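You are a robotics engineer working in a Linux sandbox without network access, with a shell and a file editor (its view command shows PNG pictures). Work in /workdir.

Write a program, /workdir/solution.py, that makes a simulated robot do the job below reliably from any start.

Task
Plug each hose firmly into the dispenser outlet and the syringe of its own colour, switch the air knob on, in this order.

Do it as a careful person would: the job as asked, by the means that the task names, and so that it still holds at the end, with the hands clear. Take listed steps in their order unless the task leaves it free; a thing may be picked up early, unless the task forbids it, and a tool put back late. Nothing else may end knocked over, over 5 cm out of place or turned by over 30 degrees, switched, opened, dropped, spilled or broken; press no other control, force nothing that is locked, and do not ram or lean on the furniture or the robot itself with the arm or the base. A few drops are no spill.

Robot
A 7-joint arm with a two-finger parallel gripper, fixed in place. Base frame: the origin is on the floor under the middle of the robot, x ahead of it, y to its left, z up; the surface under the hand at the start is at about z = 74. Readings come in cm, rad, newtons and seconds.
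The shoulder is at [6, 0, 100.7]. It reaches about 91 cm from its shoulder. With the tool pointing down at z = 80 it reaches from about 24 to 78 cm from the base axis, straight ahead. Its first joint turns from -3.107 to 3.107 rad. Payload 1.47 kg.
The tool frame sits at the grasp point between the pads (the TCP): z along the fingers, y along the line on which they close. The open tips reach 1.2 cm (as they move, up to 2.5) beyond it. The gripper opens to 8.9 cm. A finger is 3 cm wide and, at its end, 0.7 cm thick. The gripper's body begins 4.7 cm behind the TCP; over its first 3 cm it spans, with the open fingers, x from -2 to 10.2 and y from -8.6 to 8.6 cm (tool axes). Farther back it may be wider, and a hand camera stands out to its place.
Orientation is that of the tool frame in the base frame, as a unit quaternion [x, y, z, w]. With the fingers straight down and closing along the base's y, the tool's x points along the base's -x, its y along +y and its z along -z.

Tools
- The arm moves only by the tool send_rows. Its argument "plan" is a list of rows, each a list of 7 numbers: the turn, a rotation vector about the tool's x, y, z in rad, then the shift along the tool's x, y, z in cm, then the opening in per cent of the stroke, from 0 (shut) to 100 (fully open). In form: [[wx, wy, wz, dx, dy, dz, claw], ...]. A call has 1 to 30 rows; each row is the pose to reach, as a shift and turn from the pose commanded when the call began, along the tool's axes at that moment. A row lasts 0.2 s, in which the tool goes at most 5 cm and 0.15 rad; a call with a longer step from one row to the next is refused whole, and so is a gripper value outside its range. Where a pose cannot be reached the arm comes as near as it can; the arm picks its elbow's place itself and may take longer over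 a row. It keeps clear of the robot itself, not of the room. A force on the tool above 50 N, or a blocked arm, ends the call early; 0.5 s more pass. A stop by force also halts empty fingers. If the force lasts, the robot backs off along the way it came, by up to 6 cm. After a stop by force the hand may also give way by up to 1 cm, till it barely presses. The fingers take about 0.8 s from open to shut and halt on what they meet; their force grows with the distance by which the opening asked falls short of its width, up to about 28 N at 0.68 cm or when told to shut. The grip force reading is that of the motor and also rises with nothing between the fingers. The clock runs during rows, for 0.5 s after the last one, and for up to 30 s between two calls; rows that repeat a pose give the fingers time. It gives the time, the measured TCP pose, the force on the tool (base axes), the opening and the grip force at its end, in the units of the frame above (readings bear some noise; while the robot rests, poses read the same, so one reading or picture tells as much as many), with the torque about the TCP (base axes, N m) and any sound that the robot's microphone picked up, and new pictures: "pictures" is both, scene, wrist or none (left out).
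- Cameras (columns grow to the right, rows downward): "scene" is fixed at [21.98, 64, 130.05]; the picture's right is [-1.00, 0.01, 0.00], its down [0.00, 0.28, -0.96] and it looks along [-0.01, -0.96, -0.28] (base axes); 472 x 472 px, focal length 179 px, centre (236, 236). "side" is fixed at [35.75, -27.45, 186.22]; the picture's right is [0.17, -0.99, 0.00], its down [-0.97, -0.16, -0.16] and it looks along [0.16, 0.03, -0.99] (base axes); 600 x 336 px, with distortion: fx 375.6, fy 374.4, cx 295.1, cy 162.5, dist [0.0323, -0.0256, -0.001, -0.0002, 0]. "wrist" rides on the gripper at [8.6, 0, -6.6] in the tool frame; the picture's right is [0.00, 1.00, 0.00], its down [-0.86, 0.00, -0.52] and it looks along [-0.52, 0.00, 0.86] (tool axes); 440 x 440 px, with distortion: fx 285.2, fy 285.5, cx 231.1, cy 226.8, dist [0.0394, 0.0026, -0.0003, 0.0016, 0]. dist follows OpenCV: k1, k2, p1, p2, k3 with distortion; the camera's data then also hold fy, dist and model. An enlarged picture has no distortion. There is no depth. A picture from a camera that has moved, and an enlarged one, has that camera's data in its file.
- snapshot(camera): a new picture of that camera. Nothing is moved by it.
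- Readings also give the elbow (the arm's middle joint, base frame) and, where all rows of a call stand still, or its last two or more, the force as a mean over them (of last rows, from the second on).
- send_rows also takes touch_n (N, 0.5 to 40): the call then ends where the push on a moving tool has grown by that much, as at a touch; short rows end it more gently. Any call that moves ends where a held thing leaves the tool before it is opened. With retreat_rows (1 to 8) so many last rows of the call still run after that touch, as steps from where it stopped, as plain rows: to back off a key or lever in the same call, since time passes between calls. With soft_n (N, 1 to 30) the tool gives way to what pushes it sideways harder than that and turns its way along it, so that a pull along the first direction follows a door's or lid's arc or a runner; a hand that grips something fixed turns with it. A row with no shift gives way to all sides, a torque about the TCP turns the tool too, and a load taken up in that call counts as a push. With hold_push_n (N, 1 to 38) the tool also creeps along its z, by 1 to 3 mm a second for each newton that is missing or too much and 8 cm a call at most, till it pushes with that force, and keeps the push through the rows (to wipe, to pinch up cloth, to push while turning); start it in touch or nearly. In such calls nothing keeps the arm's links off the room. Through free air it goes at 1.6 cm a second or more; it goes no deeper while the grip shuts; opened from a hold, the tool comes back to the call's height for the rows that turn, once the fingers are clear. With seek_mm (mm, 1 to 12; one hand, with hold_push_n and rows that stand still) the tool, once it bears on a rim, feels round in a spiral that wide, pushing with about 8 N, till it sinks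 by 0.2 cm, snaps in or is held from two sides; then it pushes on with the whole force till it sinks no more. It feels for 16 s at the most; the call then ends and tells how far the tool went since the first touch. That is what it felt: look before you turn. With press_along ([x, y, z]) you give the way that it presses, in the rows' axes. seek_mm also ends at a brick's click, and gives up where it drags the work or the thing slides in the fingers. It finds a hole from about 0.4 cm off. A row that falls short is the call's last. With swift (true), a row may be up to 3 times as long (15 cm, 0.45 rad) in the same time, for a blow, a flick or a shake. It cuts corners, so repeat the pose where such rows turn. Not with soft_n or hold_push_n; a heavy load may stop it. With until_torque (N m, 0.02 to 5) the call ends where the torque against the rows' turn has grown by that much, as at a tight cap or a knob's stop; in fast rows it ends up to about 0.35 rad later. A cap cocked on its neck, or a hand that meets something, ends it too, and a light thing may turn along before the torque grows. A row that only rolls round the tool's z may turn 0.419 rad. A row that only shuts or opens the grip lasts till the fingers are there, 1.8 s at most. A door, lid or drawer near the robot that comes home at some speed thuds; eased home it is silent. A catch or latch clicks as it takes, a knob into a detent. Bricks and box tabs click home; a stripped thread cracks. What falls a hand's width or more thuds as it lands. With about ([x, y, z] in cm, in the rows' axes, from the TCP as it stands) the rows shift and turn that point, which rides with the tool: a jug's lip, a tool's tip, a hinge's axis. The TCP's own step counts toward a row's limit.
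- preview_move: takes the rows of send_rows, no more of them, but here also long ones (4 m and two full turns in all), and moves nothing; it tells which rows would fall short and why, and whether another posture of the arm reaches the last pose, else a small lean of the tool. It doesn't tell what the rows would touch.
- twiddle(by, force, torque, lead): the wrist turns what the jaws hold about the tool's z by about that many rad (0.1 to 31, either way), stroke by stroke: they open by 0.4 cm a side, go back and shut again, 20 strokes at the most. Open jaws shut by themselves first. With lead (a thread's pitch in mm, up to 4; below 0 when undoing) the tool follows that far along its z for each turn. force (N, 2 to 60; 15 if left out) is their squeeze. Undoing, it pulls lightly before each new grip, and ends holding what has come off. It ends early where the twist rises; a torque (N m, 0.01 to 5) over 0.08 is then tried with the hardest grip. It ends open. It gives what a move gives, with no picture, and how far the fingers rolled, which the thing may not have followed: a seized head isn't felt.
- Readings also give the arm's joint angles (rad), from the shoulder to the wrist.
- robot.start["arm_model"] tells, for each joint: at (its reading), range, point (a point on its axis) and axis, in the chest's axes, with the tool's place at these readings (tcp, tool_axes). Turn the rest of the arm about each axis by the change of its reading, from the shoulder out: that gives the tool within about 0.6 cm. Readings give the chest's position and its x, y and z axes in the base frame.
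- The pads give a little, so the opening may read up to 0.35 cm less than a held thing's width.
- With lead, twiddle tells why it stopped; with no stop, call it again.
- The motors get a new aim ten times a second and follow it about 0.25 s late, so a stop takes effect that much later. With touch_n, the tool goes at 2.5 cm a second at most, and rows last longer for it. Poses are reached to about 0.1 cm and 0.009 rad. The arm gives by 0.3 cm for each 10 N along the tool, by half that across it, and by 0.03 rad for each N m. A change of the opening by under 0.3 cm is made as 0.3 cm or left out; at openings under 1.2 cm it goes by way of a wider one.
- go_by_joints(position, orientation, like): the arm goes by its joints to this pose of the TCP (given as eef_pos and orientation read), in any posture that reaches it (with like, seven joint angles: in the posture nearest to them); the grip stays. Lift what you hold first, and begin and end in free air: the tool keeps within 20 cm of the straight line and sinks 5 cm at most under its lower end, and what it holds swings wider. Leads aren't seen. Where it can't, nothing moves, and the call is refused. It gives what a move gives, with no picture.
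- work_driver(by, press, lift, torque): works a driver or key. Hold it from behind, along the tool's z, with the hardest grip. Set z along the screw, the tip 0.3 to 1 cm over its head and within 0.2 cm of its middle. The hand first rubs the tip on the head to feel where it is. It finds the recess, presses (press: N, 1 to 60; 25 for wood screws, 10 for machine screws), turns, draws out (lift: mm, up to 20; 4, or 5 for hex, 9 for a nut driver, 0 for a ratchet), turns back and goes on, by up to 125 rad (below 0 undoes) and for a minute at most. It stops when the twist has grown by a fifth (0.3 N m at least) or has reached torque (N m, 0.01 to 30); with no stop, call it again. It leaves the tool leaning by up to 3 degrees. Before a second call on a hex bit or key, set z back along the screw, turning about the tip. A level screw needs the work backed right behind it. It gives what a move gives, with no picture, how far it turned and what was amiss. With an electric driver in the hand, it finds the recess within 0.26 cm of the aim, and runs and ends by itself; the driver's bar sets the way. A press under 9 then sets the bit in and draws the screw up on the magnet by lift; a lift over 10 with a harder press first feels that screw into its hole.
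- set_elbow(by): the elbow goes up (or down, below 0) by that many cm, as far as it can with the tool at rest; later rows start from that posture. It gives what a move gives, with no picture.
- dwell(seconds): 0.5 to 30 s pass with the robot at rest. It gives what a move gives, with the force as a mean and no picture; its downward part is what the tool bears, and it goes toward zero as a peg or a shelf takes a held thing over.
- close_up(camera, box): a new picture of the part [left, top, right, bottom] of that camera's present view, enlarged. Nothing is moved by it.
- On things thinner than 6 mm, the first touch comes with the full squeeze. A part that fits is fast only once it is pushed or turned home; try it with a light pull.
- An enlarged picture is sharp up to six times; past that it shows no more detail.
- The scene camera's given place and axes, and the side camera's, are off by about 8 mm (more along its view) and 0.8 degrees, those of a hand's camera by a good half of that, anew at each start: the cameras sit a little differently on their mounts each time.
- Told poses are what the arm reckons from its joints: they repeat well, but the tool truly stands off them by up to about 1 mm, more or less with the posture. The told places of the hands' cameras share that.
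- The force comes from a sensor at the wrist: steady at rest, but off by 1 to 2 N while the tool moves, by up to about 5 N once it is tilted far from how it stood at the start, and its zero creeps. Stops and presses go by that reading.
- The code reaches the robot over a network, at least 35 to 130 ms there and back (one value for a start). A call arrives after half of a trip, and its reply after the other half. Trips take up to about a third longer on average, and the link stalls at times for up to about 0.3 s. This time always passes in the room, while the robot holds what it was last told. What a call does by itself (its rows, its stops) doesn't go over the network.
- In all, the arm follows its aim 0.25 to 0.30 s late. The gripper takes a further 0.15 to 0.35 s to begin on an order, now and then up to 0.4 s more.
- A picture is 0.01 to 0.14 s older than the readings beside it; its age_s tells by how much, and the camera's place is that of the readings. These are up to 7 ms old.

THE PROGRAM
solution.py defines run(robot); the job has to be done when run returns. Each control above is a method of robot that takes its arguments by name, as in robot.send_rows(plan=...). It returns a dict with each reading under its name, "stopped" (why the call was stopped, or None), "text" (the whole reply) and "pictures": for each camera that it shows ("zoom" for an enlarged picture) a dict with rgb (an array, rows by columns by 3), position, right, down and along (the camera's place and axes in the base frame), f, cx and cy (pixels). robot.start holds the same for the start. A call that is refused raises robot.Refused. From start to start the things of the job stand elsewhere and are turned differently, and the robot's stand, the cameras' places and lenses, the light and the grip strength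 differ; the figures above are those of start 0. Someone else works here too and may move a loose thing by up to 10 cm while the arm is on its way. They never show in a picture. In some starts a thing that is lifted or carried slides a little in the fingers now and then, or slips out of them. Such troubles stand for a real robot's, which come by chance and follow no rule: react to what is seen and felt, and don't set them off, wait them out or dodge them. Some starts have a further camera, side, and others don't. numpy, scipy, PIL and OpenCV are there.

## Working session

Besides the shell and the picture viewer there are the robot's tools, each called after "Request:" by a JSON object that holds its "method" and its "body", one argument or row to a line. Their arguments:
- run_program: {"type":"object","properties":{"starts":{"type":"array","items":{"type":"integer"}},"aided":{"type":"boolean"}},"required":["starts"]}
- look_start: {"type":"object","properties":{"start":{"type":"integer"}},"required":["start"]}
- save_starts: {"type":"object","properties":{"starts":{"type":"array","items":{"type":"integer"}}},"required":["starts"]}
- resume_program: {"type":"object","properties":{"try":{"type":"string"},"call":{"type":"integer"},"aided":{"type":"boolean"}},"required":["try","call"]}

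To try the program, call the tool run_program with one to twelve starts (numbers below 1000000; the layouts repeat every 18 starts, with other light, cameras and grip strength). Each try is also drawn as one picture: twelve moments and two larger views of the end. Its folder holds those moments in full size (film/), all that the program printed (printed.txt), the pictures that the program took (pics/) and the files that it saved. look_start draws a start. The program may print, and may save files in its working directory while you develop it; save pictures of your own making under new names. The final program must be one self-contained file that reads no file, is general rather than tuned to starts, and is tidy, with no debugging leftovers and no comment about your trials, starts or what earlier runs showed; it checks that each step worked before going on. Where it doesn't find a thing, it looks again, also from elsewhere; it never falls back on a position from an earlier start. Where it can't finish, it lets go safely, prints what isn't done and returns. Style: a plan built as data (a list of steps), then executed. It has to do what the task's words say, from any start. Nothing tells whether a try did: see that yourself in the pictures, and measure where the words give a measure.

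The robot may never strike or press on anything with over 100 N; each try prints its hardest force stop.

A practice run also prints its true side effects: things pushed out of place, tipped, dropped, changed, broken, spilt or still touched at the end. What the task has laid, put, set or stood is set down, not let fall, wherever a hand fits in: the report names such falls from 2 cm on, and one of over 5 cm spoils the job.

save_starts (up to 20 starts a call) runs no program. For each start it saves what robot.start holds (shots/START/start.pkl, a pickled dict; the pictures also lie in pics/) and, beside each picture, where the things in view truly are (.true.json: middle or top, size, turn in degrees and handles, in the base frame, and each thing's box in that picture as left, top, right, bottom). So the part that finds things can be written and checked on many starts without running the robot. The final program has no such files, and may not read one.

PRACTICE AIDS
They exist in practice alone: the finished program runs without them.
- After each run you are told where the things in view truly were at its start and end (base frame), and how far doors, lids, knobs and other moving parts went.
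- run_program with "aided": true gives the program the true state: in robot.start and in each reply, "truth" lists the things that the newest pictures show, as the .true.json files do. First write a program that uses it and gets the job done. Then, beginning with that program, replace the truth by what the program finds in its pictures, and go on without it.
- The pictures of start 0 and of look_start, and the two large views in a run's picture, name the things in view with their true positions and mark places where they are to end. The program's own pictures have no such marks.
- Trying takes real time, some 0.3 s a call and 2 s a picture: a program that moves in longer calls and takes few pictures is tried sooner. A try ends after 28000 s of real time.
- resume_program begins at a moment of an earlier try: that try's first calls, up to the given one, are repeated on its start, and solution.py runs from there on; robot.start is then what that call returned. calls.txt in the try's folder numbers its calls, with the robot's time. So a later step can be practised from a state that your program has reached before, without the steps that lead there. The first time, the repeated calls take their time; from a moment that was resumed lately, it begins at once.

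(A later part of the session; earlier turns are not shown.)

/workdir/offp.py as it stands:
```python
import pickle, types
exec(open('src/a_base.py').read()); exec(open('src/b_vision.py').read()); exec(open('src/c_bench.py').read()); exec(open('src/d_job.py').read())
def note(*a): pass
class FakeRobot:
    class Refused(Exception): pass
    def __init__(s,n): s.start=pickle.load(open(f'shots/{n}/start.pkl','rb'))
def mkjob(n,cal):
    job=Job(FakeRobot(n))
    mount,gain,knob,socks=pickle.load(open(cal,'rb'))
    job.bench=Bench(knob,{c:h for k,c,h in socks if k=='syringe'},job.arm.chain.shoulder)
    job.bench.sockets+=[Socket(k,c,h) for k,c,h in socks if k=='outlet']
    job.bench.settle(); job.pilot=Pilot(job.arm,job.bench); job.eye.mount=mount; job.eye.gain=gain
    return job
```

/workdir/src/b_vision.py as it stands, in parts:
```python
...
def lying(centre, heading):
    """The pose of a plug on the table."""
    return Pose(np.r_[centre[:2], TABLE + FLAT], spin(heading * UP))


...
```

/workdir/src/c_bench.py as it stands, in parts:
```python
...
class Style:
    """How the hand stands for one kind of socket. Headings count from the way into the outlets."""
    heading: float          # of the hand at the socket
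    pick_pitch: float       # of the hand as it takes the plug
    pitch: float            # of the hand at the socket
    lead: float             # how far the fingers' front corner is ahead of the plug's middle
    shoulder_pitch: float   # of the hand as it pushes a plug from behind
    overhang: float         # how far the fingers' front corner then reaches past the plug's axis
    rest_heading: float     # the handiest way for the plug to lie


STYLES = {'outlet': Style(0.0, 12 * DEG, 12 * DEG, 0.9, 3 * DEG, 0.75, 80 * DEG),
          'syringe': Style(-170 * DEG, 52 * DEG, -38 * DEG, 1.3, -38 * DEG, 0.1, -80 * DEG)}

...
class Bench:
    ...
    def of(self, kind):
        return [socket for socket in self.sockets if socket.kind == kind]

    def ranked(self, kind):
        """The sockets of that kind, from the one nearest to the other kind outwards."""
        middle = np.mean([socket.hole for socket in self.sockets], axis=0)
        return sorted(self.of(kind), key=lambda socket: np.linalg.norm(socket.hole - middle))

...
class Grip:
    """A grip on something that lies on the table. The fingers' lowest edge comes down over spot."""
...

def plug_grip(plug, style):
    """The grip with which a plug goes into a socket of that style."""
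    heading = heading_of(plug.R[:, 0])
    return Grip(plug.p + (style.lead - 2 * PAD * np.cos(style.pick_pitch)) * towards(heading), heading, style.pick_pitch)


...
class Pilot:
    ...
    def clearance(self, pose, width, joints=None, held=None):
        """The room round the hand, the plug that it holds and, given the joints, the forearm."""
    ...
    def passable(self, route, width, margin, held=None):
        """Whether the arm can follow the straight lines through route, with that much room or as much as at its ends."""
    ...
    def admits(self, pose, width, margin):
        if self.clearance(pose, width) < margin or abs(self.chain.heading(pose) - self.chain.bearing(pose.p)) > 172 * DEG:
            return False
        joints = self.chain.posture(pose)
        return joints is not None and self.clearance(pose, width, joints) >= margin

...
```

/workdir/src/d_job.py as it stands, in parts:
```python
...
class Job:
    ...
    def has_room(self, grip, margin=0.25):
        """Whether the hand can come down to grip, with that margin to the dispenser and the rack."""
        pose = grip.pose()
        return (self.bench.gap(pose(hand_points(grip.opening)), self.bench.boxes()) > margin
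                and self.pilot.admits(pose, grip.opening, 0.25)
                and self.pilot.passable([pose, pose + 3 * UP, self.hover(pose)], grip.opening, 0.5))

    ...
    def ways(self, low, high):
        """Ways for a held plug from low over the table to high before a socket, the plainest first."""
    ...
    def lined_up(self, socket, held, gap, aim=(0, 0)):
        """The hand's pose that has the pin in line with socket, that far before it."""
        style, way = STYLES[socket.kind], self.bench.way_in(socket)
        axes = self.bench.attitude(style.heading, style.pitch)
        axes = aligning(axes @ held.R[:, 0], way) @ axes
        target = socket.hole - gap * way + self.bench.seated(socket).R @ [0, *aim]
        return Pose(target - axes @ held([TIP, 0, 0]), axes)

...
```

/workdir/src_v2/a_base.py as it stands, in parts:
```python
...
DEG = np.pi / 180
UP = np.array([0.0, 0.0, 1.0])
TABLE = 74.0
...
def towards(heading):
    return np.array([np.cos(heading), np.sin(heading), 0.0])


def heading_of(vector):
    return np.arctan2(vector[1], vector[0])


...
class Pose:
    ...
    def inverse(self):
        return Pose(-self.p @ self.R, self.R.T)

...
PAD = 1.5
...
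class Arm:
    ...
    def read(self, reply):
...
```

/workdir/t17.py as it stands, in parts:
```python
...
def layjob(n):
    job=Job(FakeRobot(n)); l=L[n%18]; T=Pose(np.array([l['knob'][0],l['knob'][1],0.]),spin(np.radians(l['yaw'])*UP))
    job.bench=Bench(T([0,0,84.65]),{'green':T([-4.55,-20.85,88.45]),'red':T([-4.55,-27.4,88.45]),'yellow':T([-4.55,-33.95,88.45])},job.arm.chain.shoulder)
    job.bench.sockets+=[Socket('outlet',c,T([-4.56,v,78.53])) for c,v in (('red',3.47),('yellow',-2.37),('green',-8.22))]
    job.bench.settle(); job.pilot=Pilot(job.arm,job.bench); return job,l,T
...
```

View /workdir/m.png

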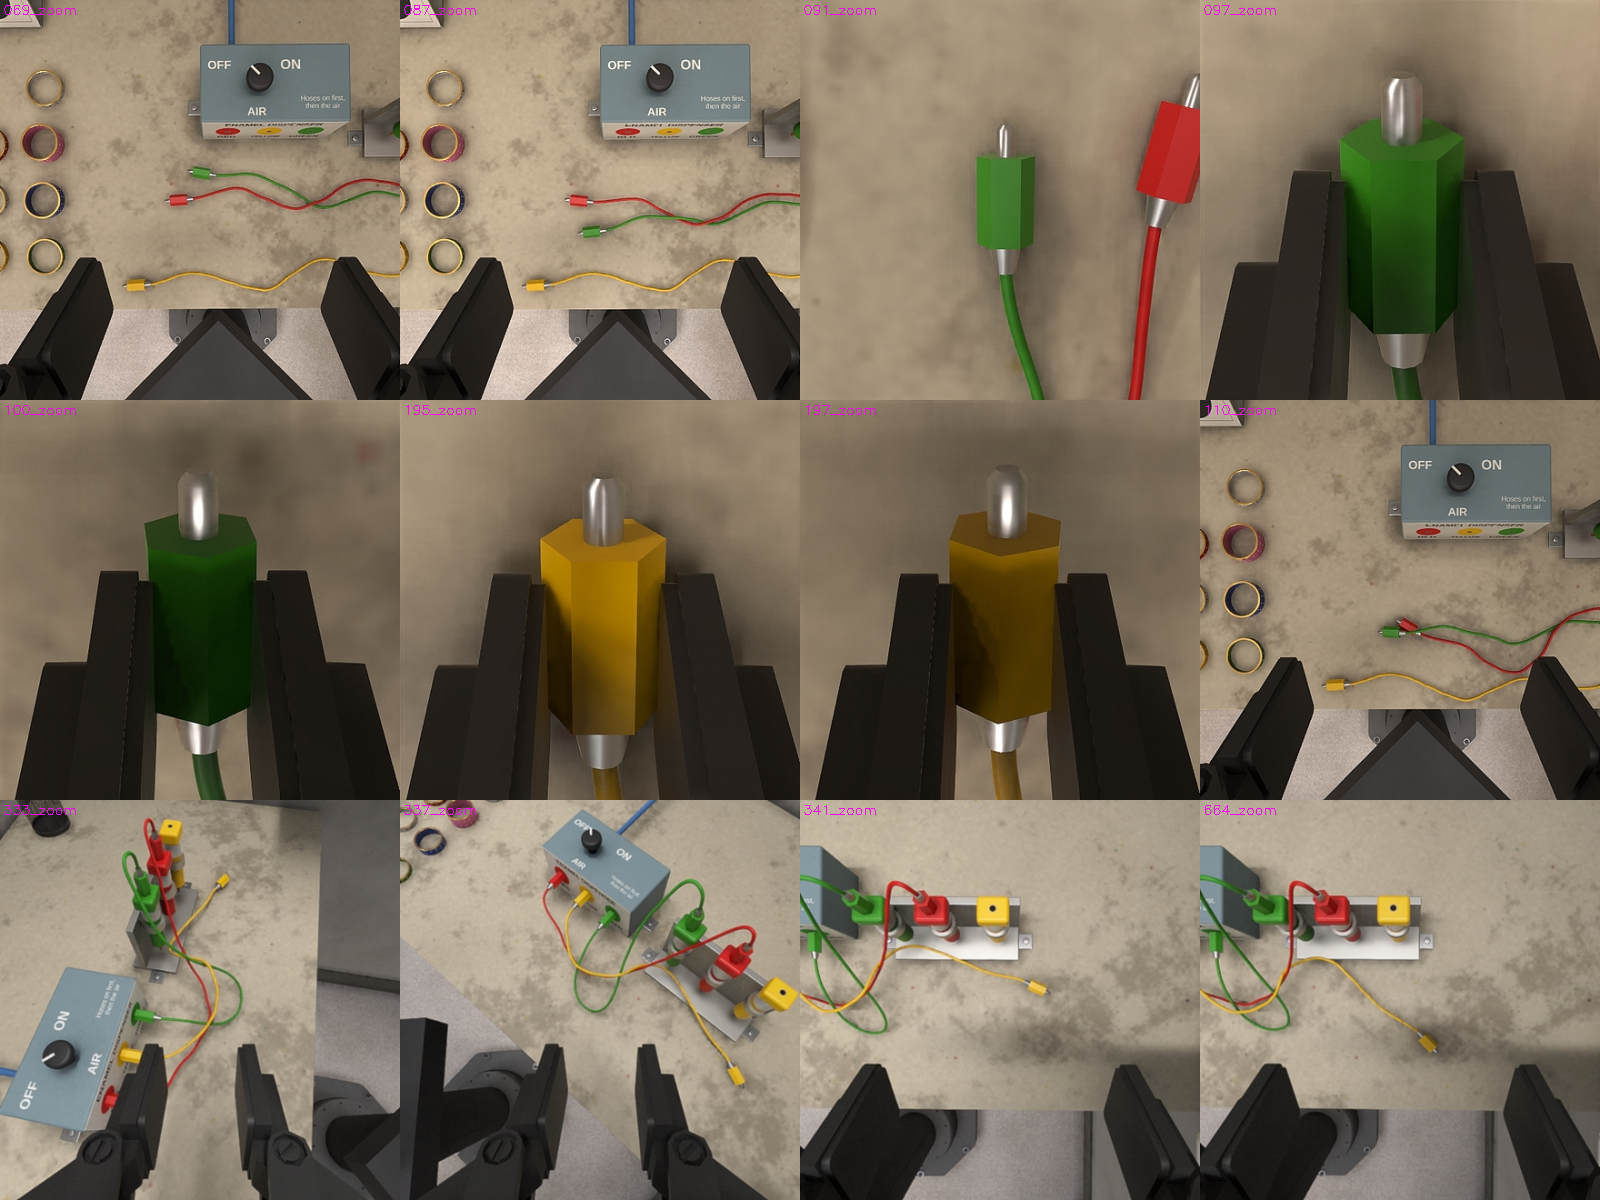

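```bash
cd /workdir && for f in runs/022_start29 runs/022_start31; do grep -B14 'insert' $f/log.txt | grep -v 'inspect\|carry\|width\|down\|blob' | cut -c1-90 | awk '/touch/{printf "\n"} {gsub(/[\[\]]/," "); if ($1=="touch") printf "T(%s %s %s) ",$5,$6,$7; else if ($1+0==$1 && NF==8) printf "%s:(%s %s %s) ",$1,$5,$6,$7; else printf "%s ",$0}' | cut -c1-330; done; echo; grep -h -B9 ' rim' runs/0[12]*/log.txt | grep -v 'inspect\|carry\|width\|down\|blob' | cut -c1-90 | head -50
```

```text
T(0.11 -0.04 0.03) 5:(0.16 -0.04 0.01) 10:(0.29 -0.03 0.01) 14:(0.38 -0.04 0.02) 18:(0.48 -0.03 0.01) 22:(0.53 -0.03 0.02) 25:(0.56 -0.04 -0.01)    ! 251.3 None  'heard: snap'  28:(0.98 -0.02 0.03) 25:(0.99 -0.01 0.03) 4:(1. -0.02 -0.02) 0:(1. -0.02 -0.02) -4:(1. -0.03 -0.02) 0:(0.99 -0.01 -0.02) 257.8 insert green outlet (0, 0)
T(0.14 -0.02 0.07) 5:(0.15 -0.02 0.07) 10:(0.27 -0.02 0.06) 14:(0.41 -0.03 0.07) 18:(0.49 -0.02 0.06) 22:(0.54 -0.01 0.06) 25:(0.77 -0.02 0.13)    ! 458.9 None  'heard: snap'  28:(0.97 -0.01 0.12) 25:(0.98 -0.02 0.1) 4:(0.98 -0.03 0.09) 0:(0.99 -0.02 0.08) -4:(0.99 -0.02 0.08) 0:(0.99 -0.01 0.08) 465.3 insert red outlet (0, 0) h
T(-0.02 0.03 -0.27) 5:(-0.02 0.03 -0.28) 10:(-0.01 0.06 -0.39) 14:(0.01 0.04 -0.51) 18:(0. 0.03 -0.55) 22:(0.02 0.02 -0.64) 25:(0.04 0.03 -0.68)    ! 514.9 None  'heard: snap'  28:(-0.08 0.03 -1.19) 25:(-0.05 0.04 -1.2) 4:(-0.01 0.04 -1.21) 0:(-0.02 0.04 -1.2) -4:(-0.03 0.04 -1.21) 0:(-0.01 0.04 -1.21) 521.3 insert green syringe
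T(-0.03 -0.02 -0.19) 5:(-0.03 -0.03 -0.2) 10:(-0.03 -0.04 -0.29) 14:(-0.03 -0.03 -0.39) 18:(-0.04 -0.01 -0.52) 22:(-0.04 -0.01 -0.55) 25:(-0.05 0. -0.6) 28:(-0.1 -0.01 -0.81) 31:(-0.18 -0.03 -1.18) 4:(-0.19 -0.02 -1.19) 0:(-0.18 -0.02 -1.18) 586.5 insert red syringe (0, 0) stiff -- 
T(0.01 -0.06 -0.21) 5:(0.02 -0.05 -0.27) 10:(-0.01 -0.06 -0.4) 14:(-0.01 -0.04 -0.51) 18:(0. -0.04 -0.61)    ! 741.2 None  'heard: snap'  22:(-0.02 -0.02 -1.05) 19:(0. -0.02 -1.06) 4:(0.01 -0.03 -1.05) 0:(0.01 -0.03 -1.05) -4:(0.02 -0.02 -1.05) 0:(0.02 -0.03 -1.06) 747.5 insert yellow syringe (0, 0) home 
   relook   0.12  0.02 -0.07  0.9935262339581307     24.91 49.46 74.68  35.43513371375481 
T(0.08 0.02 0.05) 5:(0.13 0.01 0.05) 10:(0.26 0.02 0.06) 14:(0.35 0. 0.04) 18:(0.45 0.02 0.04) 22:(0.77 0.02 0.07) 4:(0.78 0.02 0.07) 0:(0.78 0.03 0.07) 122.7 insert green outlet (0, 0) stiff -- 
T(0.13 0.02 0.05) 5:(0.15 0.01 0.05) 10:(0.25 0. 0.04) 14:(0.4 0.02 0.03) 18:(0.46 0.02 0.02) 22:(0.52 0. 0.05) 25:(0.54 -0. 0.05)    ! 186.2 None  'heard: snap'  28:(0.97 0.01 0.07) 25:(0.98 0. 0.06) 4:(0.98 0. 0.05) 0:(0.98 0.01 0.06) -4:(0.98 0.01 0.06) 0:(0.98 0. 0.06) 192.8 insert yellow outlet (0, 0) home -- 5:(0.19 0.02 0
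T(-0.04 -0.01 -0.08) 5:(-0.03 -0.01 -0.13) 10:(-0.05 -0.03 -0.23) 14:(-0.04 -0.04 -0.3) 18:(-0.06 -0.03 -0.44) 22:(-0.06 -0. -0.48) 25:(-0.12 -0.03 -0.56) 28:(-0.17 -0.02 -0.84) 4:(-0.17 -0.02 -0.84) 0:(-0.17 -0.02 -0.85) 351.3 insert green syringe (0, 0) stiff -- 
T(0.03 0. -0.17) 5:(0.04 0.01 -0.19) 10:(0.02 0.02 -0.31) 14:(0.03 0.01 -0.44) 18:(0.03 0. -0.51) 22:(0.03 0.01 -0.57)    ! 429.3 None  'heard: snap'  25:(-0.04 0.03 -1.02) 22:(-0.03 0.05 -1.02) 4:(-0.03 0.04 -1.03) 0:(-0.03 0.02 -1.03) -4:(-0.04 0.04 -1.03) 0:(-0.04 0.04 -1.03) 436.0 insert red syringe (0, 0) home 

      25 [-24.22  -0.02  -0.12] [ 0.44 -0.01  0.03] 1.57
      28 [-25.81   0.2   -0.84] [ 0.46 -0.01  0.03] 1.57
      31 [-30.78  -0.54  -0.05] [ 0.51 -0.01  0.04] 1.57
      34 [-31.82  -0.34  -0.65] [0.59 0.   0.08] 1.57
      36 [-32.74  -1.34  -1.88] [ 0.71 -0.    0.11] 1.51
      3 [-8.86  1.74  3.88] [ 0.71 -0.01  0.11] 1.51
      0 [-1.72  0.29  1.6 ] [ 0.71 -0.01  0.12] 1.51
157.1 insert outlet green (0, 0) stiff
   ferrule 0.35
163.3 behind outlet green rim
--
      14 [-12.26   0.32  -0.67] [ 0.28 -0.05  0.14] 1.48
      18 [-17.83  -0.22   0.32] [ 0.33 -0.04  0.24] 1.48
      22 [-21.31   0.26   0.94] [ 0.36 -0.03  0.27] 1.48
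      25 [-25.09  -0.3    1.6 ] [ 0.45 -0.01  0.48] 1.48
      28 [-21.09   0.54   7.28] [ 1.24 -0.01  1.69] 1.48
      4 [-4.92 -0.89  1.86] [ 1.23 -0.    1.67] 1.48
      0 [-1.87  1.17  1.84] [ 1.09 -0.04  1.63] 1.48
242.4 insert green outlet (0, 0) stiff
   ferrule 0.0
254.2 behind green outlet rim
   gap green outlet [ 0.64  0.69 -0.1 ] 0.14
   gap green outlet [-0.95  1.37 -0.12] 0.71
   gap green outlet [ 1.95 -0.03  0.02] 0.0
   ferrule 0.0
289.2 behind green outlet rim
--
      touch [-1.68  0.3   3.8 ] [ 0.11  0.04 -0.23]
      5 [ 0.38 -0.42  4.31] [ 0.1   0.03 -0.24] 1.68
      10 [-0.56  0.33 10.1 ] [ 0.08  0.03 -0.23] 1.68
      14 [-0.76  0.83 14.58] [ 0.09  0.03 -0.23] 1.68
      4 [-0.31 -0.09  4.74] [ 0.05  0.01 -0.25] 1.68
      0 [ 0.3  -0.38  0.68] [ 0.17 -0.03 -0.11] 1.68
698.0 insert red syringe (0, 0) rim
--
      14 [ 0.4  -0.58 12.83] [-0.12 -0.07 -0.41] 1.68
      18 [-0.41  0.52 18.59] [-0.11 -0.07 -0.44] 1.68
      22 [-0.07  0.21 21.91] [-0.09 -0.04 -0.45] 1.68
      25 [ 0.65 -0.72 24.05] [-0.14 -0.03 -0.48] 1.68
      28 [-1.81  0.76 29.39] [-0.15 -0.04 -0.49] 1.68
      31 [-1.9   0.15 29.37] [-0.39 -0.11 -0.71] 1.65
      33 [-1.89 -0.86 24.15] [-0.75 -0.09 -1.54] 1.48
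      4 [-3.34  0.61  6.02] [-0.79 -0.09 -1.46] 1.48
      0 [ 0.45 -0.62  2.63] [-0.71 -0.29 -1.16] 1.48
725.9 insert red syringe (0, 0) rim
```

```bash
cd /workdir && python - <<'EOF'
p='src/c_bench.py'; s=open(p).read()
s=s.replace('''    pick_pitch: float       # of the hand as it takes the plug
    pitch: float            # of the hand at the socket
''','''    pick_pitches: tuple     # of the hand as it takes the plug, the best first
    pitch: float            # of the hand at the socket, after the best pick
''')
s=s.replace("Style(0.0, 12 * DEG, 12 * DEG,","Style(0.0, (12 * DEG,), 12 * DEG,").replace("Style(-170 * DEG, 52 * DEG, -38 * DEG,","Style(-170 * DEG, (52 * DEG, 43 * DEG, 34 * DEG), -38 * DEG,")
s=s.replace('''def plug_grip(plug, style):
    """The grip with which a plug goes into a socket of that style."""
    heading = heading_of(plug.R[:, 0])
    return Grip(plug.p + (style.lead - 2 * PAD * np.cos(style.pick_pitch)) * towards(heading), heading, style.pick_pitch)
''','''def plug_grip(plug, style, pitch):
    """A grip with which a plug goes into a socket of that style."""
    heading = heading_of(plug.R[:, 0])
    return Grip(plug.p + (style.lead - 2 * PAD * np.cos(pitch)) * towards(heading), heading, pitch)
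''')
open(p,'w').write(s)
EOF
cat > t26.py <<'EOF'
__name__='x'
exec(open('t17.py').read())
for n in range(18):
    job,l,T=layjob(n); b=job.bench; out=[]
    for s in b.of('outlet'): s.state='home'
    for s in b.ranked('syringe'):
        o=s.colour[0]+':'
        for pitch in (52,43,34):
            plug=lying(T([-18,-38,0]),b.heading-(80 if pitch==52 else 115)*DEG); g=plug_grip(plug,STYLES['syringe'],pitch*DEG)
            pose=g.pose(); held=pose.inverse()*plug; goal=job.lined_up(s,held,2.5); start=pose+max(0,TABLE+5.5-pose.p[2])*UP
            adm=job.pilot.admits(job.lined_up(s,held,-0.5),1.7,0)
            ok=next((i for i,r in enumerate(job.ways(start,goal)) if job.pilot.passable(r,1.7,1.2,held)),None) if adm else 'NA'
            o+=f' {ok}{"" if job.has_room(g) else "!"}'
            if n==0: print(s,pitch,job.pilot.clearance(job.lined_up(s,held,-0.9),1.7), job.pilot.clearance(job.lined_up(s,held,-0.9),3.2))
        s.state='home'; out.append(o)
    print(n,out,flush=True)
EOF
python t26.py
```

```text
green syringe 52 0.1491070487248837 0.20162268919868231
green syringe 43 0.050063488990488736 0.14825465599547646
green syringe 34 0.05005205671295698 0.075704665194408
red syringe 52 0.1491070487248837 0.20162268919868231
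red syringe 43 0.050063488990488736 0.14825465599547646
red syringe 34 0.05005205671295698 0.075704665194408
yellow syringe 52 0.1491070487248837 0.20162268919867918
yellow syringe 43 0.050063488990488736 0.14825465599547347
yellow syringe 34 0.05005205671295698 0.075704665194408
0 ['g: 0 0 0', 'r: 0 0! 0', 'y: 21 21! 21']
1 ['g: 0 0 0', 'r: 0 0! 0', 'y: 21 21! 21']
2 ['g: 0 0 0', 'r: 0 0! 0', 'y: 21 21! 21']
3 ['g: 0 0 0', 'r: 0 0! 0', 'y: 21 21! 21']
4 ['g: 0 0 0', 'r: 0 0! 0', 'y: 21 21! 21']
5 ['g: 0 0 0', 'r: 0 0! 0', 'y: 21 21! 21']
6 ['g: 0 0 0', 'r: 0 0! 0', 'y: 21 21! 21']
7 ['g: 0 0 0', 'r: 0 0! 0', 'y: 21 21! 21']
8 ['g: 0 0 0', 'r: 0 0! 0', 'y: 21 21! 21']
9 ['g: 0 0 0', 'r: 0 0! 0', 'y: 21 21! 21']
10 ['g: 0 0 0', 'r: 0 0! 0', 'y: 21 21! 21']
11 ['g: 0 0 0', 'r: 0 0! 0', 'y: 21 21! 21']
12 ['g: 0 0 0', 'r: 0 0! 0', 'y: 21 21! 21']
13 ['g: 0 0 0', 'r: 0 0! 0', 'y: 21 21! 21']
14 ['g: 0 0 0', 'r: 0 0! 0', 'y: 21 21! 21']
15 ['g: 0 0 0', 'r: 0 0! 0', 'y: 21 21! 21']
16 ['g: 0 0 0', 'r: 0 0! 0', 'y: 21 21! 21']
17 ['g: 0 0 0', 'r: 0 0! 0', 'y: 21 21! 21']
```

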